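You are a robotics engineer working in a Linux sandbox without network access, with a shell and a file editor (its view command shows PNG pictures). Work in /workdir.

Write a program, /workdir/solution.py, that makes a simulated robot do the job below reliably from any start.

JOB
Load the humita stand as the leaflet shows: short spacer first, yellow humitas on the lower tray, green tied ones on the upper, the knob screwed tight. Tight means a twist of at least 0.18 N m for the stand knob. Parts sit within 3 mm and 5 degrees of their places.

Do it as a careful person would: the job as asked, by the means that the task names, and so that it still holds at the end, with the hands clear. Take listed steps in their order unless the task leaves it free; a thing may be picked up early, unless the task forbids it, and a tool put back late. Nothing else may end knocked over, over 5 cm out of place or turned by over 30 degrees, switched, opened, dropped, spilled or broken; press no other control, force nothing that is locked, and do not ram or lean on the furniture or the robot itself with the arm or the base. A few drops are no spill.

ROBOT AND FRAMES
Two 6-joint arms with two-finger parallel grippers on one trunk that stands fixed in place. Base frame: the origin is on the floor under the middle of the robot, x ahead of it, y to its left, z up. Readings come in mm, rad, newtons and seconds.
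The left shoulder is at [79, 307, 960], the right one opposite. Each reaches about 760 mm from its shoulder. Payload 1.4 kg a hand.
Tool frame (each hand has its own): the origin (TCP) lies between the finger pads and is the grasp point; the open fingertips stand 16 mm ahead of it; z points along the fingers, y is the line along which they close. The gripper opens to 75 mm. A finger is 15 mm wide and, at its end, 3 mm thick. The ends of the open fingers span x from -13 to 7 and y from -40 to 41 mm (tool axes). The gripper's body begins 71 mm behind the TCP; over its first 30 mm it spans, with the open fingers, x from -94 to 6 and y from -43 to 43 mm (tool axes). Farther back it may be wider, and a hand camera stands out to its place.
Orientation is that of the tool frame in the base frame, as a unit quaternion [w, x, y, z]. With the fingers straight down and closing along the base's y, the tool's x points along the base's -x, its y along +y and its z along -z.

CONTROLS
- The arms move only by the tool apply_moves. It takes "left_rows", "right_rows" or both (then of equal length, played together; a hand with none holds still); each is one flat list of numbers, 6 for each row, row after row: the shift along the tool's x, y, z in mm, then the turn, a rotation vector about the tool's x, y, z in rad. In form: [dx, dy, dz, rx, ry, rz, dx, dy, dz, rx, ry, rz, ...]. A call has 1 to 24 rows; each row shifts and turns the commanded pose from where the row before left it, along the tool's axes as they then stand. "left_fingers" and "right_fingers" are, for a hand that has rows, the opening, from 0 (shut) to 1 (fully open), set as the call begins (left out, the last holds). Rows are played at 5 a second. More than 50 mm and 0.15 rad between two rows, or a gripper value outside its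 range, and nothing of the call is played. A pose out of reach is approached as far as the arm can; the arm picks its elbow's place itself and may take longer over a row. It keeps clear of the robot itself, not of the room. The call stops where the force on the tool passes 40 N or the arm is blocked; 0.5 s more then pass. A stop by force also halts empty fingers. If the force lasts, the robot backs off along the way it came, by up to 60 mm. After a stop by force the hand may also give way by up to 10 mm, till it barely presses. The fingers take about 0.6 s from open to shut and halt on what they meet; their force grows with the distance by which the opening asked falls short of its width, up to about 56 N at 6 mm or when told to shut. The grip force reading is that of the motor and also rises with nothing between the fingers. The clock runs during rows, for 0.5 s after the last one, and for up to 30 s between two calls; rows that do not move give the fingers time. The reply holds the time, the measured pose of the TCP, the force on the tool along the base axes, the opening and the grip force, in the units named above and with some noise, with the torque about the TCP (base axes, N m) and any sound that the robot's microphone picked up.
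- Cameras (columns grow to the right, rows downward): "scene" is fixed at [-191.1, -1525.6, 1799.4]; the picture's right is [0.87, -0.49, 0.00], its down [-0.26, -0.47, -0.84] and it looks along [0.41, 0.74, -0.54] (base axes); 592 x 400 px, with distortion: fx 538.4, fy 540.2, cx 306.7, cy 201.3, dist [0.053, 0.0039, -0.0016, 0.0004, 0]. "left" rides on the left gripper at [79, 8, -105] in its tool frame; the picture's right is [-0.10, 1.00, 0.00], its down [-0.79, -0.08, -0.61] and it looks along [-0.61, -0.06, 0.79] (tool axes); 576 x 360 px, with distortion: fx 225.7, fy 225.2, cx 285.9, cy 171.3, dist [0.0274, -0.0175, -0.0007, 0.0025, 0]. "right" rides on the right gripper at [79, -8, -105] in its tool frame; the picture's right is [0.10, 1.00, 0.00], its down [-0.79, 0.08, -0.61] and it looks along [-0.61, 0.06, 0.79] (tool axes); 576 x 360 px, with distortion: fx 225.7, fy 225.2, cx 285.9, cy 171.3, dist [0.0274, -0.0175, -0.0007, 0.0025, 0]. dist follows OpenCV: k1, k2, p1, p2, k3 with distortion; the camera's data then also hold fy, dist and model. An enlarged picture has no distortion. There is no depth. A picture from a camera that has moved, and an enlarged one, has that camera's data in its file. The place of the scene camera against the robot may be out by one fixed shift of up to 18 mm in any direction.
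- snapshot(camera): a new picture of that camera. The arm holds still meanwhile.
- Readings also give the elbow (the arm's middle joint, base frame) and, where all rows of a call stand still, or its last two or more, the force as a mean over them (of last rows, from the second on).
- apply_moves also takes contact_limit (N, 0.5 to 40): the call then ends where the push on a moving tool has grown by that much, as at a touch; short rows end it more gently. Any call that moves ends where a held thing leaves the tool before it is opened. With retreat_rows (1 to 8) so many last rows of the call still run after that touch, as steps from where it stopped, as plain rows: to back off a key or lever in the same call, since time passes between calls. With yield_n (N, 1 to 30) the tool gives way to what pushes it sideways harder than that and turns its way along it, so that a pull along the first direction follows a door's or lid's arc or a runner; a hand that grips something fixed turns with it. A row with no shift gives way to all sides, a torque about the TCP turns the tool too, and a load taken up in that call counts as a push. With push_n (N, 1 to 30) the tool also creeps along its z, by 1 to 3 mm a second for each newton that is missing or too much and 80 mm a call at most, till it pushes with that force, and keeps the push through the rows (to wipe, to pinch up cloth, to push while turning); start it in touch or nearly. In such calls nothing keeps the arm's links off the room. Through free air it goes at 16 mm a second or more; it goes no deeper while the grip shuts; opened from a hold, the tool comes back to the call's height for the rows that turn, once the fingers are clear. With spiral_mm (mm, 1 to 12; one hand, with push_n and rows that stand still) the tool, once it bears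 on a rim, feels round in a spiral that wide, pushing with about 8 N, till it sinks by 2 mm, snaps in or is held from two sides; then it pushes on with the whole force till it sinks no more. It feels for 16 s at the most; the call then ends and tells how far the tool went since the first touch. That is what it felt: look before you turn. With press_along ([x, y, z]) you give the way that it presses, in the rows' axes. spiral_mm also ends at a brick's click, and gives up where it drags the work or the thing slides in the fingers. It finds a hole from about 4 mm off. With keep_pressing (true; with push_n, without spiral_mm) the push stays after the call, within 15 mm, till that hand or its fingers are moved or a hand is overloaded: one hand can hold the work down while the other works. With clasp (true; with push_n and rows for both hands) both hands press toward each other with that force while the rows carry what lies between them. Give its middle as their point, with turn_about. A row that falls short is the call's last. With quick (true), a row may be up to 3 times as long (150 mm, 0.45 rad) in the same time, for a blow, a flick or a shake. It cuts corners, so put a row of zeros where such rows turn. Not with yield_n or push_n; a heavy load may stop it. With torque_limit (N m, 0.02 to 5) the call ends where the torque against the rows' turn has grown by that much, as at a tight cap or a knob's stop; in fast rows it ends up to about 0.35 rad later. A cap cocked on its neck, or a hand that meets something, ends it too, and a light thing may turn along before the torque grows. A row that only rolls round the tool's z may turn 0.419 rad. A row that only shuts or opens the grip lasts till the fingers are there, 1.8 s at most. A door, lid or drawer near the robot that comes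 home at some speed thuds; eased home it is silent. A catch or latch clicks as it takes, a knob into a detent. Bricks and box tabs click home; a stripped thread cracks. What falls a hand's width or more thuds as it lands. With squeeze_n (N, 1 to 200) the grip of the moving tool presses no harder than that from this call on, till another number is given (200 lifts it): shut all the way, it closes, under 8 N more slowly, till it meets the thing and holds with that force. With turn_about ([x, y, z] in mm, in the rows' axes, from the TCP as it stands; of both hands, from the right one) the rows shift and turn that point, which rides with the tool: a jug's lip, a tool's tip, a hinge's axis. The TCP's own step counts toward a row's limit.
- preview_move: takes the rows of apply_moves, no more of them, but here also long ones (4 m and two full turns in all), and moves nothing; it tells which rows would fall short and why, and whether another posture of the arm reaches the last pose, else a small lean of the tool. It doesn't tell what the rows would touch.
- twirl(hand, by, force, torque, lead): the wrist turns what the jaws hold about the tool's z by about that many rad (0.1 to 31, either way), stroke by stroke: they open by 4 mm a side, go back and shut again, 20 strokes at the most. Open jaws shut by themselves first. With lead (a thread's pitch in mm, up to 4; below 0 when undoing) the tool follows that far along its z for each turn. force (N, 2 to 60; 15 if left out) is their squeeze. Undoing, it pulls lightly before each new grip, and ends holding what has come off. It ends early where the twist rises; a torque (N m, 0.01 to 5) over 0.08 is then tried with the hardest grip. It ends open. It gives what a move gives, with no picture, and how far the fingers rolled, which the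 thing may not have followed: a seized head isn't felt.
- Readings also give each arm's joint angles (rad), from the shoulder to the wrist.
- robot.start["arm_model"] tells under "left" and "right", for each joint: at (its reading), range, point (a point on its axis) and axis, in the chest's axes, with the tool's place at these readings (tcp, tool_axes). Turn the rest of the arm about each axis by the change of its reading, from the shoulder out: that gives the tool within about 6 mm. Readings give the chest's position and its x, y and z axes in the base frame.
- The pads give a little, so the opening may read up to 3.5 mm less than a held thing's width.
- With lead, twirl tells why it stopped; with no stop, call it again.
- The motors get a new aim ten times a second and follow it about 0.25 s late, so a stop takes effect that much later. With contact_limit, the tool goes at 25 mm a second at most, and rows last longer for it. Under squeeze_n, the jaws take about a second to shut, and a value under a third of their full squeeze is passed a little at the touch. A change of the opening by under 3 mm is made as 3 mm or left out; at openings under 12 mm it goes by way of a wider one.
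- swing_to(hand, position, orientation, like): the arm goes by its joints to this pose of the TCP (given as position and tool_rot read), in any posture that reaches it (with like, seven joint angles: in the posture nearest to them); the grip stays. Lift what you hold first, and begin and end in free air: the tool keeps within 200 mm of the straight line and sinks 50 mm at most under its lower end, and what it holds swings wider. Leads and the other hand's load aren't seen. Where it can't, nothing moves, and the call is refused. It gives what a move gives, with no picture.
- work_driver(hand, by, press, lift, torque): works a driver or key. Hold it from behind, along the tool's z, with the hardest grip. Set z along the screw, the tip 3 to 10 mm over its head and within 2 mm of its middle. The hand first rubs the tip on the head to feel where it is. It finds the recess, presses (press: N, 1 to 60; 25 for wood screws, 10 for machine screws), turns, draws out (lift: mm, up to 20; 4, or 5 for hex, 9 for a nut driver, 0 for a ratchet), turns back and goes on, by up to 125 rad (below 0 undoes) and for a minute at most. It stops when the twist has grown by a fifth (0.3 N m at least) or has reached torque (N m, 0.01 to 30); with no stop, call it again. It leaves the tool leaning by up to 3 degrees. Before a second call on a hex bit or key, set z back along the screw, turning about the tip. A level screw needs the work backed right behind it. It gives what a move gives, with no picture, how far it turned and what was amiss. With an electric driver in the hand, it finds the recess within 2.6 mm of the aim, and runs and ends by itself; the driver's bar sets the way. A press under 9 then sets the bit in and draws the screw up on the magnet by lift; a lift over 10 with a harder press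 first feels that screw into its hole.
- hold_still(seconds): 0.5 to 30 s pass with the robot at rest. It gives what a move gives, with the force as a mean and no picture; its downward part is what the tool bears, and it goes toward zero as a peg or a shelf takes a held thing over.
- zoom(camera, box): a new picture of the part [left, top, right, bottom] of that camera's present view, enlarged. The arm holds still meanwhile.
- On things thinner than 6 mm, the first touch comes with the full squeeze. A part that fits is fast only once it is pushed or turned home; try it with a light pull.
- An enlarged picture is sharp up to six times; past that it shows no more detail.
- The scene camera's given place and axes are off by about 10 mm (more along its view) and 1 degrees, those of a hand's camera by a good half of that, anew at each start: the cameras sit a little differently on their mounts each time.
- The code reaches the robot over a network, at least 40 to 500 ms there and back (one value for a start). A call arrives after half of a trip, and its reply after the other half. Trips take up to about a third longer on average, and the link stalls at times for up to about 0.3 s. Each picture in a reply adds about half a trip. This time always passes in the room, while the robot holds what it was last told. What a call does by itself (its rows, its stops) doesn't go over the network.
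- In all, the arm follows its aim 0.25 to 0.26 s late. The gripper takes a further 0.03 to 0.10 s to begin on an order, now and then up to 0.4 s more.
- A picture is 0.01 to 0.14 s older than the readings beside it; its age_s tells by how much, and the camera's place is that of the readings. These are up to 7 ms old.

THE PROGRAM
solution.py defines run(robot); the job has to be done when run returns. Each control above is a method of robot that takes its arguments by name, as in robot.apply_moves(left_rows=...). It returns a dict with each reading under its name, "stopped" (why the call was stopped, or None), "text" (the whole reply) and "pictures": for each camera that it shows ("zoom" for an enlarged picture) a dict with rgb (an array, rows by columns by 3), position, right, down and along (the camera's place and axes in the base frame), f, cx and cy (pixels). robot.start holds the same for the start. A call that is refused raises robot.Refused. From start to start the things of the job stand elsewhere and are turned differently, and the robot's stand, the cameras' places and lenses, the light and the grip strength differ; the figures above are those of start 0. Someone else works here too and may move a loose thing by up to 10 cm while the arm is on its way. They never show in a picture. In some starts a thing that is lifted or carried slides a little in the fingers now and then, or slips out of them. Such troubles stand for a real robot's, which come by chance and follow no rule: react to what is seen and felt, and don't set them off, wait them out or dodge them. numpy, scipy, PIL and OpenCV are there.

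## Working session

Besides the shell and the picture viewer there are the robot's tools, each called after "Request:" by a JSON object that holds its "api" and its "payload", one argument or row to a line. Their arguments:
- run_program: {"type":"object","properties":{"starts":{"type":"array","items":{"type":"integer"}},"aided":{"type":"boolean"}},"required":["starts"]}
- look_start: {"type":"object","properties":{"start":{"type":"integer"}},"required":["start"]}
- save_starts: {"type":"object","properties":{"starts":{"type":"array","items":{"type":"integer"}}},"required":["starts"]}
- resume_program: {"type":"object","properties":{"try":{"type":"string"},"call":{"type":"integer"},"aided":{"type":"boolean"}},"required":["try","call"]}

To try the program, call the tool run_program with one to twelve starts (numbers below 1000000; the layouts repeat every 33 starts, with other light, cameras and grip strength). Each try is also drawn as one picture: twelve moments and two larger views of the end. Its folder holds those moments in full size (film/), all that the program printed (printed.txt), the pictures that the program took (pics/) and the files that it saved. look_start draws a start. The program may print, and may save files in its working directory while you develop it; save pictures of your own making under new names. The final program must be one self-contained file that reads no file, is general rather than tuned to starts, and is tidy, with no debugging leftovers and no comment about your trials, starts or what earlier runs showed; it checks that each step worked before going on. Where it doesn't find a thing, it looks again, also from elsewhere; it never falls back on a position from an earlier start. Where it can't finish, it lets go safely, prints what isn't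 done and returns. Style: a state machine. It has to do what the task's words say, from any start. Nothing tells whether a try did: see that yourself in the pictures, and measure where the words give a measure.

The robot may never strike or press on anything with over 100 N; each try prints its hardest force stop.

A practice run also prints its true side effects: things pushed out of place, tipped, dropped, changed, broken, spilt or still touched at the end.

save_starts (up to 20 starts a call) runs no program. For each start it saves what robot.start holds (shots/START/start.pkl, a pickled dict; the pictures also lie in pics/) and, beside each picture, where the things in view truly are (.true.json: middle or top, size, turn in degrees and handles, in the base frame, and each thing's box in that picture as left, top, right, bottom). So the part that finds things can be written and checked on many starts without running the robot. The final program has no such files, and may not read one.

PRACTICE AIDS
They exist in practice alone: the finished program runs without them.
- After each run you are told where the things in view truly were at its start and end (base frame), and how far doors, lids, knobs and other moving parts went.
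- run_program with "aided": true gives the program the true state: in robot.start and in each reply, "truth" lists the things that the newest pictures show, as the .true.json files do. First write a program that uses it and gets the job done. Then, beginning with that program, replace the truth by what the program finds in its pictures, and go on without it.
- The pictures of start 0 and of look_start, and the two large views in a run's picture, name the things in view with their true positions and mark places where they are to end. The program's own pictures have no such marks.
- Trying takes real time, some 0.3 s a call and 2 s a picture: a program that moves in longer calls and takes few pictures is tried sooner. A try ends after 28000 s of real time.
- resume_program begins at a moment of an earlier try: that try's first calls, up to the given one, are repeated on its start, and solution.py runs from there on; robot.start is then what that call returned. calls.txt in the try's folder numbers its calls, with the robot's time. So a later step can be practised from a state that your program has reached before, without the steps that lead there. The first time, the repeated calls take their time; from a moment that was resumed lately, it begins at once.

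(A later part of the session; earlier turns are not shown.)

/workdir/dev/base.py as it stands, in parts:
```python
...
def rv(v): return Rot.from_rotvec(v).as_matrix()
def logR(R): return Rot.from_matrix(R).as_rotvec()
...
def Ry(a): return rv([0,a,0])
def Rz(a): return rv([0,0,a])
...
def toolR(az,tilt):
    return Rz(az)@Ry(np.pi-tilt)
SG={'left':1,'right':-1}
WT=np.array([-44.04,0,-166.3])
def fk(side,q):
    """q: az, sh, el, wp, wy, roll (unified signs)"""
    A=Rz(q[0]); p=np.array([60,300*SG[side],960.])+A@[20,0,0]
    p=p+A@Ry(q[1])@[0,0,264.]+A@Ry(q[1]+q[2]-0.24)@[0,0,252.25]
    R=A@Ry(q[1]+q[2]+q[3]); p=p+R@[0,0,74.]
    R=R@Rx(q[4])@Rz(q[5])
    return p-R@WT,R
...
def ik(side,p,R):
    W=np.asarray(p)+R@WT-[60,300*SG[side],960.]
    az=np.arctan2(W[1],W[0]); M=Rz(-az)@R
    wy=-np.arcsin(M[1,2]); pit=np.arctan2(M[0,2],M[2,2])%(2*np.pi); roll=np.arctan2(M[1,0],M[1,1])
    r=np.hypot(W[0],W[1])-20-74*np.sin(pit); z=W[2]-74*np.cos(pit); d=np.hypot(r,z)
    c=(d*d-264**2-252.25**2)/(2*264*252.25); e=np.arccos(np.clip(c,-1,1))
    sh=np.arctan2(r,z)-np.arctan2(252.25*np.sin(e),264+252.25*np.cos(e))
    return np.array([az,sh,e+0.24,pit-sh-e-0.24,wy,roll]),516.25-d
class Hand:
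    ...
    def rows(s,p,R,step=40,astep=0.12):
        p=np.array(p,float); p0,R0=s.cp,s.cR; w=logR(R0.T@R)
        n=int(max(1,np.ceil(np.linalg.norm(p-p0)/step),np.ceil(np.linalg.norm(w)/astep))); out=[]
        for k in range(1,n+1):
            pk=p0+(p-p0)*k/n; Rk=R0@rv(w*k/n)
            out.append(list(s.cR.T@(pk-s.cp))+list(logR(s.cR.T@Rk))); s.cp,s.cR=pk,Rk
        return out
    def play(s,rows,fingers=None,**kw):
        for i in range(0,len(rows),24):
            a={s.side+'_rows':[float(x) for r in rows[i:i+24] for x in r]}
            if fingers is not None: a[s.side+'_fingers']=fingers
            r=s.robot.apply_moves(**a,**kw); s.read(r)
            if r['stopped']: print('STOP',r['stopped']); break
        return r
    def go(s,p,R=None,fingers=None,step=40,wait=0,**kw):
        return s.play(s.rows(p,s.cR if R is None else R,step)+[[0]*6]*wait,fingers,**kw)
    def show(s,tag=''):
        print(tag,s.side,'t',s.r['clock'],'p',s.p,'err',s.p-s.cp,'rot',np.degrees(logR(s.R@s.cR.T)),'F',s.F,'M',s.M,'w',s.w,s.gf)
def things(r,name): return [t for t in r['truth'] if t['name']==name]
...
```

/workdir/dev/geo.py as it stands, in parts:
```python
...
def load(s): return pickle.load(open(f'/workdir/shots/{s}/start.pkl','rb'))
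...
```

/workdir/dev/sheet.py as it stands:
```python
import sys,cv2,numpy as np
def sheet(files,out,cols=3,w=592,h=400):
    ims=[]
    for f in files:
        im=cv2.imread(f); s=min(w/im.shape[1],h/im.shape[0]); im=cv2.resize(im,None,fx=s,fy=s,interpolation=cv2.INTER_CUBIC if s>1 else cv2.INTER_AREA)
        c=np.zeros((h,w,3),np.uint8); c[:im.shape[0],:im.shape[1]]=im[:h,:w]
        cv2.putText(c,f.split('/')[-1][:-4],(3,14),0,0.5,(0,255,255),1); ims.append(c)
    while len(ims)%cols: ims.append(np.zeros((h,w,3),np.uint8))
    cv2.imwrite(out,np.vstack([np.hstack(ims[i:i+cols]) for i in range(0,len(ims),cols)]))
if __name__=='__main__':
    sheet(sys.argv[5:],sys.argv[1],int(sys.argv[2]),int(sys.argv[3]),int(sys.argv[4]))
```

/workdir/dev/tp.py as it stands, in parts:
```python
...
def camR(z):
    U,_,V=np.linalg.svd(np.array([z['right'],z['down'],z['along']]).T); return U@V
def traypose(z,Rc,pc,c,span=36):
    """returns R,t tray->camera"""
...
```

```bash
cd /workdir; cat > dev/a6.py <<'E'
from base import *
from scipy.optimize import least_squares
O=pickle.load(open('cal.pkl','rb'))
def tau(q):
    a1,a2,a3=q[1],q[1]+q[2]-.24,q[1]+q[2]+q[3]
    p,R=fk('left',np.r_[0,q[1:]]); W=p+R@WT; com=W+R@[10,0,70]; g=np.array([0,0,-1.])
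    p5=W-74*np.array([np.sin(a3),0,np.cos(a3)]); m=0.9
    t5=np.cross(com-p5,g)[1]*m+.4*50*np.sin(a3); t6=np.cross(com-W,g)@Ry(a3)[:,0]*m; t7=np.cross(com-W,g)@R[:,2]*m
    t3=t5+252*np.sin(a2)*1.9; t2=t3+264*np.sin(a1)*3.3
    return np.array([0,t2,t3,t5,t6,t7])*9.81e-3
names=dict(base=6,cam=6,off=4,comp=5,play=6,gplay=3,gain=6,link=3)
sig=dict(base=[.05]*3+[30]*3,cam=[.02]*3+[6]*3,off=[.05]*4,comp=[.005,.005,.03,.03,.03],play=[.01]*6,gplay=[.01]*3,gain=[.02]*6,link=[2]*3)
for use in (['base','cam'],['base','cam','off'],['base','cam','off','comp'],['base','cam','off','comp','play'],['base','cam','off','comp','gplay'],['base','cam','off','comp','gain'],list(names)):
  print(use)
  for s in (22,55,32):
    for side in SG:
        D=[o for o in O if o['s']==s and o['side']==side]
        for o in D: o['tau']=tau(o['q'])
        S=np.concatenate([sig[k] for k in use])
        def un(x):
            P={k:np.zeros(n) for k,n in names.items()}; i=0
            for k in use: P[k]=(x*S)[i:i+names[k]]; i+=names[k]
            return P
        def res(x):
            P=un(x); r=[]
            for o in D:
                t=o['tau']
                q=o['q']+np.r_[0,P['off'],0]+np.r_[0,P['comp']]*t+P['play']*np.sign(o['qc']-o['q'])+np.r_[0,0,0,P['gplay']]*np.tanh(t/.03)+P['gain']*(o['q']-[0,.7,1.3,1.1,0,0])
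                p,R=fk(side,q); p=p+P['link'][0]*Rz(q[0])@Ry(q[1])@[0,0,1]+P['link'][1]*Rz(q[0])@Ry(q[1]+q[2]-.24)@[0,0,1]+P['link'][2]*Rz(q[0])@Ry(q[1]+q[2]+q[3])@[0,0,1]
                B=rv(P['base'][:3]); c0=np.array([450,300*SG[side],800.])
                p=B@(p-c0)+c0+P['base'][3:]; R=B@R
                Rc=R@rv(P['cam'][:3])@o['R'].T@o['Rc0']; pc=p+R@(o['R'].T@(o['pc0']-o['p'])+P['cam'][3:])
                dR=Rc@o['Rc'].T
                r.append(np.r_[pc+dR@(o['c']-o['pc'])-o['c'],np.degrees(logR(dR))*3])
            return np.array(r)
        r=least_squares(lambda x:np.r_[res(x).ravel()/.5,x],np.zeros(len(S)))
        e=res(r.x); P=un(r.x)
        print('  ',s,side,len(D),'rms mm',np.sqrt((e[:,:3]**2).mean(0)),'deg',np.sqrt((e[:,3:]**2).mean(0))/3)
        if len(use)==8: print('      ',{k:(P[k]*np.where(np.array(sig[k])<1,1e3,1)).round(1).tolist() for k in use})
E
cd dev; time python3 a6.py
```

```text
['base', 'cam']
   22 left 16 rms mm [2.03 3.3  3.23] deg [0.44 0.25 0.14]
   22 right 22 rms mm [0.88 0.93 2.07] deg [0.25 0.21 0.17]
   55 left 16 rms mm [2.01 3.32 3.12] deg [0.43 0.24 0.14]
   55 right 22 rms mm [0.92 0.91 2.16] deg [0.25 0.21 0.17]
   32 left 22 rms mm [2.04 2.62 3.19] deg [0.21 0.44 0.4 ]
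   32 right 22 rms mm [0.96 1.28 1.15] deg [0.13 0.24 0.19]
['base', 'cam', 'off']
   22 left 16 rms mm [1.08 1.08 0.82] deg [0.23 0.2  0.12]
   22 right 22 rms mm [0.56 1.01 0.34] deg [0.23 0.17 0.14]
   55 left 16 rms mm [1.04 1.07 0.83] deg [0.23 0.19 0.12]
   55 right 22 rms mm [0.59 1.   0.39] deg [0.21 0.17 0.14]
   32 left 22 rms mm [0.75 1.03 0.68] deg [0.22 0.2  0.13]
   32 right 22 rms mm [0.61 1.02 0.45] deg [0.2  0.17 0.14]
['base', 'cam', 'off', 'comp']
   22 left 16 rms mm [0.89 1.07 0.82] deg [0.19 0.14 0.11]
   22 right 22 rms mm [0.47 0.94 0.27] deg [0.15 0.14 0.14]
   55 left 16 rms mm [0.92 1.08 0.83] deg [0.19 0.14 0.11]
   55 right 22 rms mm [0.48 0.94 0.34] deg [0.14 0.14 0.13]
   32 left 22 rms mm [0.7  1.   0.67] deg [0.16 0.17 0.12]
   32 right 22 rms mm [0.5  0.98 0.45] deg [0.13 0.12 0.13]
['base', 'cam', 'off', 'comp', 'play']
   22 left 16 rms mm [0.61 0.51 0.42] deg [0.09 0.1  0.08]
   22 right 22 rms mm [0.37 0.34 0.14] deg [0.05 0.08 0.03]
   55 left 16 rms mm [0.63 0.84 0.31] deg [0.1  0.11 0.11]
   55 right 22 rms mm [0.38 0.53 0.23] deg [0.06 0.1  0.07]
   32 left 22 rms mm [0.33 0.25 0.21] deg [0.04 0.07 0.04]
   32 right 22 rms mm [0.23 0.34 0.17] deg [0.03 0.06 0.05]
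['base', 'cam', 'off', 'comp', 'gplay']
   22 left 16 rms mm [0.88 1.05 0.82] deg [0.19 0.14 0.1 ]
   22 right 22 rms mm [0.42 0.94 0.27] deg [0.15 0.12 0.13]
   55 left 16 rms mm [0.91 1.07 0.83] deg [0.19 0.14 0.1 ]
   55 right 22 rms mm [0.42 0.95 0.33] deg [0.15 0.13 0.12]
   32 left 22 rms mm [0.68 0.98 0.66] deg [0.16 0.17 0.11]
   32 right 22 rms mm [0.47 0.98 0.44] deg [0.13 0.12 0.12]
['base', 'cam', 'off', 'comp', 'gain']
   22 left 16 rms mm [0.72 0.95 0.77] deg [0.08 0.11 0.13]
   22 right 22 rms mm [0.43 0.88 0.22] deg [0.1  0.09 0.1 ]
   55 left 16 rms mm [0.77 0.94 0.81] deg [0.08 0.11 0.13]
   55 right 22 rms mm [0.43 0.87 0.29] deg [0.1  0.1  0.11]
   32 left 22 rms mm [0.64 0.88 0.65] deg [0.1  0.11 0.11]
   32 right 22 rms mm [0.45 0.91 0.43] deg [0.09 0.1  0.1 ]
['base', 'cam', 'off', 'comp', 'play', 'gplay', 'gain', 'link']
   22 left 16 rms mm [0.48 0.44 0.32] deg [0.04 0.1  0.08]
       {'base': [4.5, -20.9, -1.2, 18.8, 0.8, 1.3], 'cam': [-5.1, -3.8, 21.1, -1.0, -3.7, 3.6], 'off': [50.4, -28.5, 75.9, 6.7], 'comp': [-1.8, 1.0, 3.7, -3.4, -0.3], 'play': [-2.7, -1.8, 0.7, -0.1, -1.8, -0.8], 'gplay': [1.3, 0.6, -0.8], 'gain': [-13.9, 19.0, 4.0, -4.8, -0.7, -0.1], 'link': [-2.7, -1.5, -0.4]}
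   22 right 22 rms mm [0.26 0.33 0.11] deg [0.04 0.06 0.04]
       {'base': [-0.9, -3.1, -5.1, -11.2, -5.3, -6.1], 'cam': [-7.3, -17.1, 43.8, -1.6, 1.0, 7.7], 'off': [-21.1, -5.0, -24.6, -24.6], 'comp': [1.9, -2.8, 20.4, 10.3, 0.2], 'play': [-2.4, -1.2, -1.3, -1.7, -1.7, -1.1], 'gplay': [-1.5, -0.2, 0.7], 'gain': [-5.8, -5.8, 2.4, 4.1, 4.2, -0.2], 'link': [0.5, -1.0, 0.4]}
   55 left 16 rms mm [0.45 0.72 0.29] deg [0.05 0.09 0.11]
       {'base': [2.1, -23.3, -1.8, 18.4, -0.1, 2.4], 'cam': [-1.1, -9.5, 14.5, -2.3, -0.8, 5.8], 'off': [35.6, -24.7, 68.6, 6.3], 'comp': [-0.5, 2.0, 1.1, -20.2, 0.3], 'play': [-2.0, -2.7, -0.6, -1.7, -1.7, -1.2], 'gplay': [2.1, 3.2, 1.2], 'gain': [-21.3, 12.1, 4.2, 3.1, -13.2, 0.1], 'link': [-2.6, -1.3, -0.0]}
   55 right 22 rms mm [0.31 0.49 0.17] deg [0.03 0.06 0.06]
       {'base': [-2.1, -6.6, -5.8, -9.5, -5.5, -4.7], 'cam': [-1.2, 2.3, 33.1, -4.2, 3.2, 3.1], 'off': [-26.4, -1.4, -26.3, -25.4], 'comp': [2.5, -3.2, 18.1, -7.6, 0.1], 'play': [-1.8, -0.8, -0.4, -0.7, -1.4, -0.8], 'gplay': [-1.4, 0.3, 0.3], 'gain': [-12.8, -9.6, 2.0, -0.1, -8.9, -0.2], 'link': [0.2, -1.5, 0.5]}
   32 left 22 rms mm [0.31 0.25 0.18] deg [0.04 0.07 0.03]
       {'base': [1.1, -0.7, -13.2, 10.9, -10.2, -5.7], 'cam': [-5.6, -2.2, -46.0, 0.8, -1.7, -3.4], 'off': [-4.4, -10.2, 59.8, -68.1], 'comp': [0.0, 1.3, 2.8, 1.3, -0.2], 'play': [-3.1, -1.8, -0.4, -1.5, -1.8, -1.0], 'gplay': [0.7, 0.2, -0.9], 'gain': [1.3, 3.7, -1.9, -5.9, -3.6, -0.4], 'link': [0.3, -0.4, -0.7]}
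   32 right 22 rms mm [0.19 0.3  0.16] deg [0.04 0.05 0.04]
       {'base': [1.5, 2.8, -14.0, -2.5, -4.1, -3.9], 'cam': [1.3, -0.1, -8.3, 4.8, -2.5, -5.8], 'off': [-9.0, -9.2, 6.8, -29.9], 'comp': [0.5, -0.8, 19.9, -4.8, -0.2], 'play': [-2.7, -1.2, -0.5, -1.3, -1.9, -1.0], 'gplay': [-1.0, 0.9, -0.7], 'gain': [-0.0, -0.0, -0.6, 2.3, -1.2, -0.3], 'link': [0.4, 0.4, -1.1]}
real	0m22.172s
user	0m22.318s
sys	0m0.040s
```

```bash
cd /workdir; cat > dev/e4.py <<'E'
def qgo(H,q,n=1,wait=0,**kw):
    q0=ik(H.side,H.cp,H.cR)[0]; rows=[]
    for k in range(1,n+1): rows+=H.rows(*fk(H.side,q0+(q-q0)*k/n),step=49,astep=.149)
    return H.play(rows+[[0]*6]*wait,**kw)
def run(robot):
    log=[]
    side='right'
    H=Hand(robot,side)
    tr=max(things(robot.start,'steamer tray'),key=lambda t:t['centre'][1]*SG[side]); c=np.array(tr['centre']); c[2]=742
    H.go([300,-300,960],toolR(0,0))
    H.go(c+[-55,0,100],toolR(0,0))
    q=ik(side,H.cp,H.cR)[0]
    for k in [4,4]+[-1]*14+[1]*14:
        q=q+k*np.array([.002,.005,.0045,.0035,.0035,.0035]); qgo(H,q,wait=2)
        z=robot.zoom(camera=side,box=[160,0,416,160])['pictures']['zoom']
        log.append(dict(side=side,qc=ik(side,H.cp,H.cR)[0],q=H.q,p=H.p,R=H.R,zoom=z,tray=tr))
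    pickle.dump((log,robot.start),open('log.pkl','wb'))
    H.go([400,-200,960],toolR(0,0))
    f=things(robot.start,'steamer stand foot')[0]; c=np.array(f['centre']); c[2]=850
    R=toolR(np.radians(55),np.radians(45))
    H.go(c-R[:,2]*90,R,wait=2); H.show('pre'); robot.snapshot(camera=side)
    H.go(c+[0,0,8],R,wait=2); H.show('at'); robot.snapshot(camera=side)
    H.go(H.cp,fingers=0,wait=6); H.show('shut'); robot.snapshot(camera=side)
    for k in range(8):
        r=H.go(H.cp+[0,0,15],wait=3); H.show('lift'); print((ik(side,H.cp,H.cR)[0]-H.q)*1e3)
    r=robot.snapshot(camera='scene'); print(things(r,'steamer stand foot'))
    H.go(H.cp+[-70,0,0],wait=3); H.show('moved')
    r=robot.snapshot(camera='scene'); print(things(r,'steamer stand foot'))
    for k in range(4):
        r=H.go(H.cp+[0,0,-30],step=8,wait=3); H.show('down')
    H.go(H.cp,fingers=1,wait=5); H.go(H.cp-R[:,2]*90); H.go([300,-300,960],toolR(0,0))
    H.go([500,-560,880],toolR(np.radians(-30),np.radians(70)),wait=2)
    for k in range(14):
        r=H.go(H.cp+[0,0,-10],step=5,wait=2); H.show('cam'); print('   camz',(H.p+H.R@[79,-8,-105]))
    robot.zoom(camera='scene',box=[200,260,410,400])
    H.go(H.cp+[0,0,150])
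E
cat dev/base.py dev/e4.py > solution.py
```

```text
(no output)
```

Request:
{"api": "run_program", "payload": {
  "starts": [22],
  "aided": true
}}

```text
start 22: the program ran to its end; ended at 122 s after 104 calls; force stops 1, the hardest at 43 N; side effects: none; picture: runs/008_start22/film.png
truly, at the start (base frame, mm): steamer stand foot middle [548.0, -72.0, 813.0], turned 150.0 degrees; short spacer middle [254.0, -23.0, 751.0], turned 80.0 degrees; steamer tray middle [527.0, 245.0, 755.0], turned -94.0 degrees; cheese humita middle [295.0, 71.0, 758.0], turned -159.0 degrees; cheese humita middle [312.0, 156.0, 758.0], turned -4.0 degrees; cheese humita middle [266.0, 251.0, 758.0], turned -79.0 degrees; cheese humita middle [353.0, 452.0, 752.0], turned 68.0 degrees; long spacer middle [416.0, 0.0, 758.0], turned 42.0 degrees; steamer tray middle [536.0, -333.0, 755.0], turned -89.0 degrees; sweet humita middle [346.0, -123.0, 758.0], turned -64.0 degrees; sweet humita middle [349.0, -256.0, 758.0], turned -160.0 degrees; sweet humita middle [304.0, -515.0, 752.0], turned 12.0 degrees; sweet humita middle [286.0, -374.0, 758.0], turned 73.0 degrees; stand knob middle [431.0, 75.0, 756.0], turned -166.0 degrees; cheese humita board middle [312.0, 195.0, 743.0], turned -90.0 degrees; sweet humita board middle [333.0, -270.0, 743.0], turned -91.0 degrees
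truly, at the end (base frame, mm): steamer stand foot middle [471.0, -67.0, 813.0], turned 144.0 degrees; short spacer middle [254.0, -23.0, 751.0], turned 80.0 degrees; steamer tray middle [527.0, 245.0, 755.0], turned -94.0 degrees; cheese humita middle [295.0, 71.0, 758.0], turned -159.0 degrees; cheese humita middle [312.0, 156.0, 758.0], turned -4.0 degrees; cheese humita middle [266.0, 251.0, 758.0], turned -79.0 degrees; cheese humita middle [353.0, 452.0, 752.0], turned 68.0 degrees; long spacer middle [416.0, 0.0, 758.0], turned 42.0 degrees; steamer tray middle [536.0, -333.0, 755.0], turned -89.0 degrees; sweet humita middle [346.0, -123.0, 758.0], turned -64.0 degrees; sweet humita middle [349.0, -256.0, 758.0], turned -160.0 degrees; sweet humita middle [304.0, -515.0, 752.0], turned 12.0 degrees; sweet humita middle [286.0, -374.0, 758.0], turned 73.0 degrees; stand knob middle [431.0, 75.0, 756.0], turned -166.0 degrees; cheese humita board middle [312.0, 195.0, 743.0], turned -90.0 degrees; sweet humita board middle [333.0, -270.0, 743.0], turned -91.0 degrees
 1.4  3. ] M [ 0.01  0.15 -0.05] w 75.0 0.0
   camz [ 382.77 -501.73  833.54]
cam right t 101.5 p [ 498.2 -559.3  863.5] err [-1.8  0.7  3.5] rot [-0.37  0.51 -0.21] F [-0.8  0.7  3.3] M [ 0.02  0.1  -0.03] w 75.0 0.0
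   camz [ 385.21 -503.23  825.83]
cam right t 103.0 p [ 499.3 -559.6  853.9] err [-0.7  0.4  3.9] rot [-0.39  0.45 -0.23] F [-1.   0.7  3.4] M [-0.01  0.1  -0.03] w 75.0 0.1
   camz [ 386.38 -503.49  816.08]
cam right t 104.5 p [ 499.6 -559.6  843.7] err [-0.4  0.4  3.7] rot [-0.37  0.51 -0.21] F [-0.6  0.9  3.4] M [-0.01  0.11  0.02] w 75.0 0.0
   camz [ 386.61 -503.53  806.03]
cam right t 106.1 p [ 499.9 -560.3  834.7] err [-0.1 -0.3  4.7] rot [-0.46  0.21 -0.22] F [ 0.4 -0.2  3.9] M [ 0.02  0.12 -0.03] w 75.0 0.2
   camz [ 387.13 -504.26  796.34]
cam right t 107.7 p [ 499.1 -560.2  823.2] err [-0.9 -0.2  3.2] rot [-0.33  0.43 -0.32] F [-0.2  1.2  2.8] M [ 0.    0.1  -0.05] w 75.0 0.0
   camz [ 386.28 -503.87  785.41]
cam right t 109.2 p [ 498.5 -559.9  813.6] err [-1.5  0.1  3.6] rot [-0.32  0.34 -0.15] F [-0.9  1.1  2.6] M [ 0.01  0.14 -0.02] w 75.0 0.0
   camz [ 385.57 -503.91  775.62]
cam right t 110.8 p [ 497.  -559.2  802.7] err [-3.   0.8  2.7] rot [-0.19  0.56 -0.25] F [-2.2  1.   3. ] M [ 0.03  0.12 -0.02] w 75.0 0.1
   camz [ 384.02 -502.92  765.3 ]
cam right t 112.3 p [ 494.5 -558.   789.1] err [-5.5  2.  -0.9] rot [ 0.11  1.08 -0.27] F [-2.5  2.6  4.3] M [-0.03  0.13 -0.06] w 75.0 0.1
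   camz [ 381.22 -501.48  753.  ]
cam right t 113.8 p [ 495.3 -557.8  786.6] err [-4.7  2.2  6.6] rot [ 0.11  1.08 -0.27] F [-7.8  3.7 14. ] M [0.91 1.64 0.06] w 75.0 0.0
   camz [ 382.02 -501.28  750.5 ]
cam right t 115.4 p [ 495.4 -557.7  786.1] err [-4.6  2.3 16.1] rot [ 0.08  0.98 -0.26] F [-12.8   7.8  25.2] M [2.21 3.74 0.09] w 75.0 0.0
   camz [ 382.16 -501.23  749.8 ]
STOP stopped in row 4 (right hand): the force on the tool passed its limit at 43 N (the readings are from after the stop); the commanded pose is now the measured one
cam right t 116.8 p [ 495.3 -557.8  786.6] err [-4.7  2.2 26.6] rot [ 0.47  0.81 -0.27] F [-2.1  1.4  5.6] M [ 0.87  1.47 -0.06] w 75.0 0.1
   camz [ 382.19 -501.05  750.34]
cam right t 118.3 p [ 495.2 -557.8  786.5] err [-4.8  2.2 36.5] rot [ 0.47  0.81 -0.27] F [-4.6  2.2 10.9] M [0.83 1.44 0.03] w 75.0 0.0
   camz [ 382.09 -501.05  750.24]
cam right t 119.9 p [ 495.6 -557.4  785.8] err [-4.4  2.6 45.8] rot [ 0.48  0.88 -0.25] F [-11.9   6.4  25. ] M [2.09 3.52 0.12] w 75.0 0.0
   camz [ 382.42 -500.69  749.68]
```

```bash
cd /workdir; head -28 runs/008_start22/printed.txt | cut -c1-200; cat > dev/a7.py <<'E'
from tp import *
L,st=pickle.load(open('../runs/008_start22/log.pkl','rb'))
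m=st['arm_model']['right']; Rt0=np.array(m['tool_axes']).T; pic=st['pictures']['right']
MR=Rt0.T@camR(pic); Mp=Rt0.T@(pic['position']-np.array(m['tcp'])-[0,0,960]); print(Mp,MR)
for i,l in enumerate(L):
    z=l['zoom']; c=np.array(l['tray']['centre']); c[2]=742
    R,t,n,e=traypose(z,camR(z),z['position'],c)
    Rt=min((Rz(np.radians(l['tray']['yaw']+90*k)) for k in range(4)),key=lambda A:np.linalg.norm(logR(A@R.T@camR(z).T)))
    Rc=Rt@R.T; pc=c-Rc@t
    qq=lambda Rc,pc: ik('right',pc-Rc@MR.T@Mp,Rc@MR.T)[0]
    qt=qq(Rc,pc); qr=qq(camR(z),z['position'])
    if i==0: q0=qr; d0=qt-qr
    np.set_printoptions(precision=1)
    print(n,'read',(qr-q0)*1e3,'lag',(l['qc']-qr)*1e3,'true-read',(qt-qr-d0)*1e3,'rd',(qr-l['q'])*1e3)
E
cd dev; python3 a7.py; python3 sheet.py s.png 3 592 400 $(ls ../runs/008_start22/pics/*.png | tail -6)
```

```text
pre right t 59.2 p [ 513.6 -124.3  925.2] err [ 2.1  -0.17 11.56] rot [-0.16 -0.55 -0.82] F [ 1.  -0.1  3.5] M [-0.06  0.13 -0.07] w 75.0 0.1
at right t 61.3 p [541.  -74.  861.3] err [-7.  -2.   3.3] rot [-0.25  0.91  0.59] F [-7.7 -3.4  0.3] M [-0.02  0.08  0.1 ] w 75.0 0.0
shut right t 64.1 p [547.  -76.2 862.2] err [-1.  -4.2  4.2] rot [-0.42 -0.36  0.24] F [-8.4 -4.9 -0.1] M [ 0.13 -0.21  0.08] w 9.8 56.8
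lift right t 66.0 p [545.7 -77.  862.9] err [ -2.3  -5.  -10.1] rot [-1.1   0.39  0.27] F [-6.5 -2.1 -3.7] M [ 0.17 -0.27  0.1 ] w 9.8 57.4
[  4.25  -9.39 -16.26   3.6   -6.86  16.18]
lift right t 67.6 p [542.1 -79.6 864.4] err [ -5.9  -7.6 -23.6] rot [-2.31  2.02  0.13] F [-6.9 -1.3 -7.2] M [ 0.01 -0.38  0.03] w 9.8 56.8
[  4.25 -29.06 -21.3   -2.7  -17.86  21.18]
lift right t 69.1 p [539.3 -81.6 865.8] err [ -8.7  -9.6 -37.2] rot [-3.05  3.07 -0.08] F [-4.1 -1.5 -9. ] M [ 0.02 -0.34  0.03] w 9.8 57.1
[  2.25 -46.04 -40.27   8.25 -22.86  23.18]
lift right t 70.6 p [533.1 -84.8 868.2] err [-14.9 -12.8 -49.8] rot [-3.99  5.2  -0.09] F [ -3.8  -1.6 -10. ] M [ 0.06 -0.36  0.05] w 9.8 56.6
[  4.25 -60.2  -48.36 -10.49 -27.86  23.18]
lift right t 72.2 p [526.2 -87.1 871.4] err [-21.8 -15.1 -61.6] rot [-4.84  7.5  -0.14] F [ -4.6  -1.9 -12.2] M [ 0.04 -0.26  0.06] w 9.8 56.9
[  4.25 -71.37 -62.85 -28.84 -27.86  23.18]
lift right t 73.7 p [520.6 -89.5 877.9] err [-27.4 -17.5 -70.1] rot [-5.7   9.79 -0.19] F [ -3.9  -1.5 -14.3] M [ 0.01 -0.15  0.12] w 9.8 56.9
[  4.25 -80.35 -68.06 -53.64 -29.86  21.18]
lift right t 75.2 p [522.5 -89.  890.6] err [-25.5 -17.  -72.4] rot [-5.88  9.99 -0.33] F [ -3.   -1.9 -13.8] M [-0.02 -0.13  0.08] w 9.8 56.9
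[  2.25 -84.9  -64.48 -55.69 -31.86  21.18]
lift right t 76.8 p [524.5 -88.5 904. ] err [-23.5 -16.5 -74. ] rot [-5.87 10.11 -0.18] F [ -2.5  -1.2 -14.2] M [-0.02 -0.13  0.12] w 9.8 56.7
[  4.25 -87.66 -67.74 -54.65 -31.86  21.18]
[{'name': 'steamer stand foot', 'centre': [517.0, -83.0, 849.0], 'size': [140.0, 140.0, 146.0], 'yaw': 143.0, 'tilt': 7, 'foot_top_z': [765.0, 934.0]}]
moved right t 78.9 p [454.3 -84.9 921.8] err [-23.7 -12.9 -56.2] rot [-6.14  9.35  0.11] F [ 7.4  2.8 -8.3] M [-0.07 -0.01  0.08] w 9.8 56.9
[{'name': 'steamer stand foot', 'centre': [447.0, -77.0, 868.0], 'size': [140.0, 140.0, 146.0], 'yaw': 144.0, 'tilt': 6, 'foot_top_z': [784.0, 951.0]}]
down right t 81.4 p [450.8 -87.1 900.6] err [-27.2 -15.1 -47.4] rot [-5.88  8.83  0.06] F [ 4.9  2.9 -8.6] M [-0.12  0.1   0.06] w 9.8 56.5
down right t 83.5 p [449.2 -87.7 883.8] err [-28.8 -15.7 -34.2] rot [-5.37  7.63 -0.06] F [ 0.1 -0.3 -6.4] M [-0.09  0.07  0.08] w 9.8 57.2
down right t 85.7 p [456.4 -84.9 866.8] err [-21.6 -12.9 -21.2] rot [-4.33  5.31 -0.09] F [-0.1  0.2 -1.3] M [-0.2  -0.04 -0.02] w 9.8 57.4
down right t 87.8 p [472.2 -75.7 862.7] err [-5.8 -3.7  4.7] rot [-1.73  1.1  -0.09] F [-2.2 -0.8  5.8] M [-0.44 -0.14 -0.14] w 9.9 57.1
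cam right t 99.9 p [ 496.1 -558.1  869.7] err [-3.9  1.9 -0.3] rot [-0.05  1.12 -0.25] F [-3.2  1.4  3. ] M [ 0.01  0.15 -0.05] w 75.0 0.0
   camz [ 382.77 -501.73  833.54]
[  79.08   -7.73 -104.03] [[ 0.1  -0.79 -0.61]
 [ 1.    0.08  0.06]
 [-0.   -0.61  0.79]]
120 read [0. 0. 0. 0. 0. 0.] lag [-0.  17.1 -4.7 16.7 12.7  4.2] true-read [0. 0. 0. 0. 0. 0.] rd [ 0.2  0.6 -0.7  0.5 -0.9 -0. ]
95 read [ 7.9 14.6  5.5 16.1 15.8 13.2] lag [ 0.1 22.5  7.9 14.6 10.9  5. ] true-read [-1.7  0.2  0.4 -2.4  0.7 -0.6] rd [ 1.1  1.3 -1.3  0.6 -0.1  1.2]
94 read [ 7.7 15.2  4.9 16.9 15.6 12.9] lag [-1.7 17.   3.9 10.4  7.6  1.9] true-read [-1.1  2.2 -2.4  0.1  1.3  0.1] rd [ 0.9  1.8 -2.9  1.4 -0.3  0.8]
92 read [ 5.5 14.1  7.4 14.4 14.2 12.4] lag [-1.5 13.  -3.   9.4  5.5 -1.2] true-read [ 1.   2.3 -2.6  1.7  2.6  0.9] rd [ 0.7  0.8 -0.4  0.9 -0.8  0.3]
92 read [ 4.2 15.   5.6 15.7 14.  12.5] lag [-2.3  7.2 -5.8  4.5  2.2 -4.8] true-read [ 2.4  2.5 -2.4  1.8  3.   1. ] rd [ 0.4 -0.4 -2.1  0.2 -0.9  0.5]
92 read [ 3.2 14.4  6.2 14.  14.1 12.2] lag [ -3.2   2.8 -10.9   2.8  -1.4  -8. ] true-read [ 3.2  2.9 -2.7  3.1  2.7  1. ] rd [-0.6  1.  -1.6  0.5 -0.8  0.1]
92 read [ 2.8 14.2  5.3 13.7 13.2 10.6] lag [ -4.8  -2.1 -14.5  -0.4  -4.   -9.9] true-read [ 3.6  2.1 -0.5  2.3  3.6  1.3] rd [ 1.   0.8 -2.4  2.2  0.3  0.5]
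94 read [ 2.6 14.5  3.7 14.5 13.   8.5] lag [ -6.7  -7.4 -17.4  -4.8  -7.3 -11.3] true-read [3.3 1.2 1.5 0.5 3.5 1. ] rd [ 0.8 -0.9 -3.   1.   0.1  1.5]
97 read [ 1.1 13.8  5.  11.  12.6  3.7] lag [ -7.1 -11.7 -23.2  -4.7 -10.4 -10. ] true-read [ 4.   2.4 -1.4  4.1  3.9  1.1] rd [-0.7  0.5 -1.7 -0.5 -0.3  0.6]
99 read [-0.9 13.7  3.2 10.7 12.6  3.7] lag [ -7.1 -16.6 -25.9  -8.  -13.9 -13.5] true-read [3.8 0.2 3.  1.3 3.9 0.9] rd [ 1.3  0.4 -1.5  1.3 -0.3  0.6]
108 read [ -6.2  14.4 -10.7   9.4   4.3  -5. ] lag [ -3.9 -22.3 -16.5 -10.1  -9.   -8.3] true-read [ 4.1  2.3 -1.2  5.5  4.   2. ] rd [ 1.   1.1 -1.4 -0.1  0.3 -0. ]
108 read [ -6.9  12.8 -10.7   3.6   4.2  -9. ] lag [ -5.1 -25.7 -21.   -7.9 -12.5  -7.8] true-read [ 3.9  4.8 -4.1  7.3  3.7  1.2] rd [ 0.3 -0.5 -1.5  1.2  0.3  1.9]
121 read [ -9.4  12.3 -16.1  -1.9  -3.4 -10.7] lag [ -4.7 -30.2 -20.1  -5.9  -8.4  -9.6] true-read [3.2 1.6 1.7 3.3 3.  1.3] rd [ 0.8  0.9 -1.8 -1.3 -0.4  0.3]
124 read [-10.6   4.6 -19.1  -7.8  -4.  -15.6] lag [ -5.4 -27.5 -21.6  -3.5 -11.3  -8.2] true-read [ 4.2  3.5 -2.   6.4  3.2  2. ] rd [-0.4  2.3 -2.8  1.8  1.1  0.3]
136 read [-12.1  -0.8 -21.5  -9.8  -5.4 -16.6] lag [ -5.9 -27.1 -23.6  -4.9 -13.3 -10.7] true-read [ 3.8  3.5 -2.3  6.2  2.9  1.6] rd [ 0.1 -2.1 -0.3 -0.3 -0.4  1.4]
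147 read [-17.2 -10.6 -24.3 -13.8 -16.6 -23.4] lag [ -2.8 -22.2 -25.4  -4.5  -5.7  -7.4] true-read [4.1 0.9 1.7 4.1 2.7 2.1] rd [-0.   1.  -3.1  0.7  0.5  1.6]
149 read [-16.8 -11.8 -23.2 -15.  -15.6 -22.6] lag [ -1.3 -16.1 -21.9   0.3  -3.2  -4.7] true-read [ 3.5  3.4 -3.   7.2  1.8  1.4] rd [ 0.4  0.9 -2.   1.5 -0.5  0.4]
149 read [-15.8 -11.8 -23.4 -14.6 -15.2 -22.5] lag [ -0.2 -11.1 -17.3   3.3  -0.1  -1.3] true-read [ 2.7  2.2 -1.3  5.1  1.6  1.4] rd [ 0.4 -0.2 -0.1 -0.  -0.1  0.5]
149 read [-15.3 -11.  -25.  -13.1 -15.1 -22.4] lag [  1.2  -6.9 -11.2   5.3   3.4   2.1] true-read [ 1.9  1.2 -0.2  3.6  1.2  1.1] rd [ 0.9  0.7 -1.7 -0.6 -0.1  0.5]
149 read [-12.4 -10.1 -26.5 -12.5 -13.6 -22.2] lag [ 0.4 -2.8 -5.2  8.2  5.3  5.4] true-read [-0.9  1.1 -0.6  4.2 -0.3  1. ] rd [-0.2  1.6 -1.2  0.  -0.5  0.8]
149 read [-12.3 -11.  -24.4 -13.7 -13.3 -21.6] lag [ 2.3  3.1 -2.8 12.9  8.5  8.3] true-read [-0.8  2.4 -3.4  6.  -0.6  0.2] rd [-0.1  0.7 -1.2  0.8 -0.2  1.4]
147 read [-12.  -11.3 -23.8  -7.2 -13.3 -20.8] lag [ 3.9  8.4  1.2 10.  12.  11. ] true-read [-1.   1.2 -1.3  2.9 -0.3  0.3] rd [ 0.3  0.3 -0.6  0.3 -0.2  0.1]
139 read [-11.9 -10.5 -23.8  -0.  -13.6 -20.2] lag [ 5.8 12.7  5.6  6.3 15.8 13.9] true-read [-1.   2.1 -4.   5.  -0.1  0.2] rd [ 0.3  1.1  1.4  0.5 -0.5  0.7]
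138 read [-10.9 -10.7 -22.6  -1.3  -5.3 -15.6] lag [ 6.8 17.8  8.9 11.  11.  12.8] true-read [-1.2  1.6 -3.5  5.2 -0.5  0.3] rd [-0.7  0.9  0.7 -0.7 -0.2  0.4]
136 read [ -9.4  -2.8 -26.1  10.4  -5.7 -10.7] lag [ 7.3 15.  16.9  2.9 14.9 11.4] true-read [-1.4 -1.2  2.8 -0.8  0.  -0.2] rd [-0.2  1.8 -2.9  1.9 -0.6  0.2]
122 read [ -3.8   0.1 -18.2  12.    2.2  -3.8] lag [ 3.7 17.  13.5  4.7 10.5  8. ] true-read [-1.9  0.3 -1.5  1.6  0.3  0.1] rd [-0.6  4.8  0.1  2.5  0.3  0.1]
122 read [ -1.4  -0.3 -12.7  12.3   2.5  -0.1] lag [ 3.4 22.4 12.5  7.9 13.8  7.8] true-read [-1.8  2.5 -4.2  3.2  0.2 -0. ] rd [ 0.8  0.4  0.5  0.9  0.5 -0.1]
108 read [ 0.1  7.3 -7.6 15.6  9.   4. ] lag [ 3.9 19.9 11.9  8.2 10.7  7.2] true-read [-1.5  0.2 -0.4  0.2  0.4  0.3] rd [ 0.3  2.9 -3.4  2.1  0.1  1. ]
108 read [ 2.1 10.1 -3.3 18.7  9.1  4.3] lag [ 3.9 22.  12.1  8.5 14.1 10.4] true-read [-1.9  2.3 -3.7  1.2  0.5 -0.1] rd [0.3 0.7 0.9 0.2 0.2 1.3]
101 read [ 4.  13.6  1.3 19.9 15.6 11.7] lag [ 4.  23.5 12.  10.8 11.2  6.5] true-read [-2.  -0.9  2.4 -3.9  0.7 -0.9] rd [ 0.2  0.2 -1.4  1.4 -0.4  1.7]
```

View /workdir/dev/s.png

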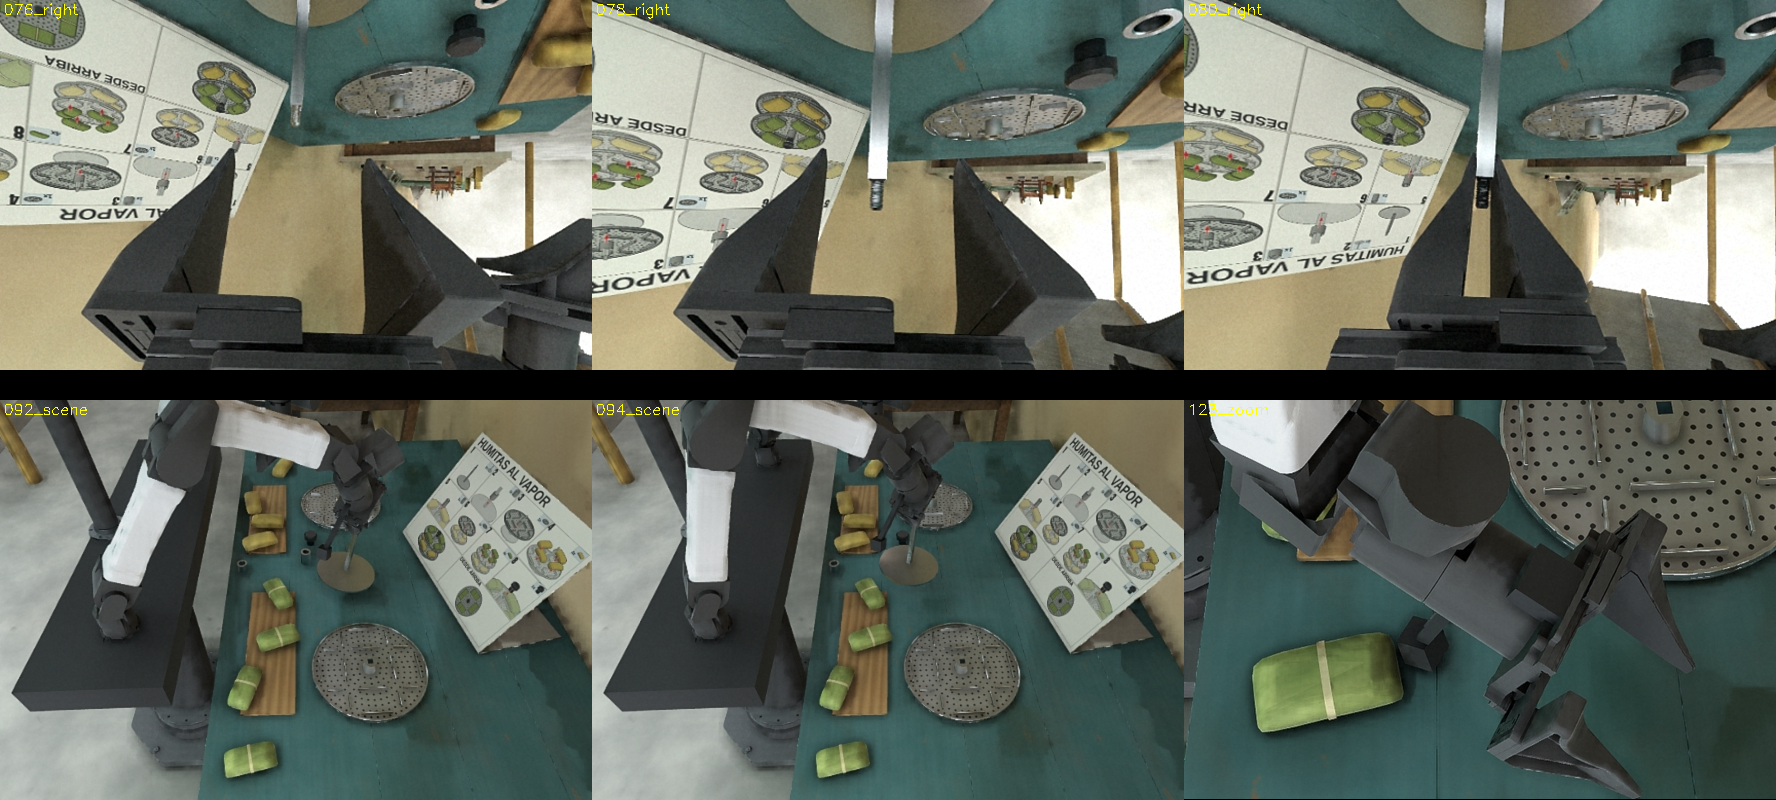

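```bash
cd /workdir; for i in 2_right 3_zoom 4_zoom 5_zoom; do cat runs/005_start22/pics/00$i.json | cut -c1-220; echo; done; cat > dev/a8.py <<'E'
from base import *
# stiffness from the foot lift
p=np.array([524.5,-88.5,904]); R=rv(np.radians([-5.87,10.11,-.18]))@toolR(np.radians(55),np.radians(45))
q=ik('right',p,R)[0]; J=np.array([(fk('right',q+np.eye(6)[j]*1e-4)[0]-fk('right',q)[0])/1e-4 for j in range(6)])
print(q,J[:,2], 'tau per 11N',J[:,2]*11e-3)
p2=np.array([450.8,-87.1,900.6]); R2=rv(np.radians([-5.88,8.83,.06]))@toolR(np.radians(55),np.radians(45))
q2=ik('right',p2,R2)[0]; qc=ik('right',p2-[-27.2,-15.1,-47.4],toolR(np.radians(55),np.radians(45)))[0]; print((qc-q2)*1e3)
J=np.array([(fk('right',q2+np.eye(6)[j]*1e-4)[0]-fk('right',q2)[0])/1e-4 for j in range(6)]); print(J[:,2]*11e-3)
from geo import load
for s in (0,1,2,3,4):
  d=load(s)
  for side in SG:
    m=d['arm_model'][side]; Rt0=np.array(m['tool_axes']).T; pic=d['pictures'][side]
    np.set_printoptions(precision=4)
    print(side,Rt0.T@(pic['position']-np.array(m['tcp'])-[0,0,960]),logR(Rt0.T@np.array([pic['right'],pic['down'],pic['along']]).T),pic['f'],pic['fy'],pic['cx'],pic['cy'],pic['dist'])
E
cd dev; python3 a8.py
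```

```text
{"position": [426.2, -340.0, 971.7], "right": [-0.0827, 0.9966, -0.0018], "down": [0.779, 0.0658, 0.6236], "along": [0.6216, 0.0502, -0.7817], "f": 225.7, "cx": 285.9, "cy": 171.3, "fy": 225.2, "dist": [0.0274, -0.0175, 

{"position": [425.7, -340.3, 972.5], "right": [-0.0858, 0.9964, -0.0012], "down": [0.7814, 0.0681, 0.6204], "along": [0.6182, 0.0524, -0.7843], "f": 450.0, "cx": 285.2, "cy": 161.7, "age_s": 0.027}

{"position": [425.7, -340.4, 972.5], "right": [-0.0862, 0.9963, -0.0011], "down": [0.7816, 0.0684, 0.6201], "along": [0.6179, 0.0526, -0.7845], "f": 1345.2, "cx": 287.9, "cy": 180.7, "age_s": 0.022}

{"position": [425.7, -340.4, 972.5], "right": [-0.0862, 0.9963, -0.0011], "down": [0.7815, 0.0684, 0.6201], "along": [0.6179, 0.0526, -0.7844], "f": 674.6, "cx": 288.5, "cy": 63.6, "age_s": 0.038}

[ 0.34  0.68  1.27  0.72 -0.39 -0.49] [   0.   -488.47 -323.06  -73.16  -39.25    3.74] tau per 11N [ 0.   -5.37 -3.55 -0.8  -0.43  0.04]
[ -5.   -59.68 -28.91 -99.67 -29.65  17.05]
[-0.   -4.66 -3.54 -0.9  -0.39  0.03]
left [  79.8378    7.5809 -104.243 ] [-0.4948 -0.5461  1.6004] 225.7 225.2 285.9 171.3 [ 0.0274 -0.0175 -0.0007  0.0025  0.    ]
right [  79.0003   -7.6094 -103.9499] [-0.5319 -0.4822  1.414 ] 225.7 225.2 285.9 171.3 [ 0.0274 -0.0175 -0.0007  0.0025  0.    ]
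left [  79.3458    8.499  -104.1328] [-0.4969 -0.5473  1.603 ] 225.7 225.2 285.9 171.3 [ 0.0274 -0.0175 -0.0007  0.0025  0.    ]
right [  79.1452   -7.9795 -103.8564] [-0.5336 -0.4835  1.4171] 225.7 225.2 285.9 171.3 [ 0.0274 -0.0175 -0.0007  0.0025  0.    ]
left [  78.456     8.0068 -104.3097] [-0.4965 -0.5495  1.6013] 225.7 225.2 285.9 171.3 [ 0.0274 -0.0175 -0.0007  0.0025  0.    ]
right [  79.3018   -7.7115 -103.9496] [-0.5334 -0.4856  1.4148] 225.7 225.2 285.9 171.3 [ 0.0274 -0.0175 -0.0007  0.0025  0.    ]
left [  79.5391    7.2938 -104.3112] [-0.495  -0.5481  1.6025] 225.7 225.2 285.9 171.3 [ 0.0274 -0.0175 -0.0007  0.0025  0.    ]
right [  79.1041   -7.5941 -104.0777] [-0.5322 -0.484   1.4164] 225.7 225.2 285.9 171.3 [ 0.0274 -0.0175 -0.0007  0.0025  0.    ]
left [  79.7882    7.2161 -104.4263] [-0.4962 -0.5465  1.6017] 225.7 225.2 285.9 171.3 [ 0.0274 -0.0175 -0.0007  0.0025  0.    ]
right [  79.1984   -7.6217 -104.0343] [-0.533  -0.4828  1.4157] 225.7 225.2 285.9 171.3 [ 0.0274 -0.0175 -0.0007  0.0025  0.    ]
```

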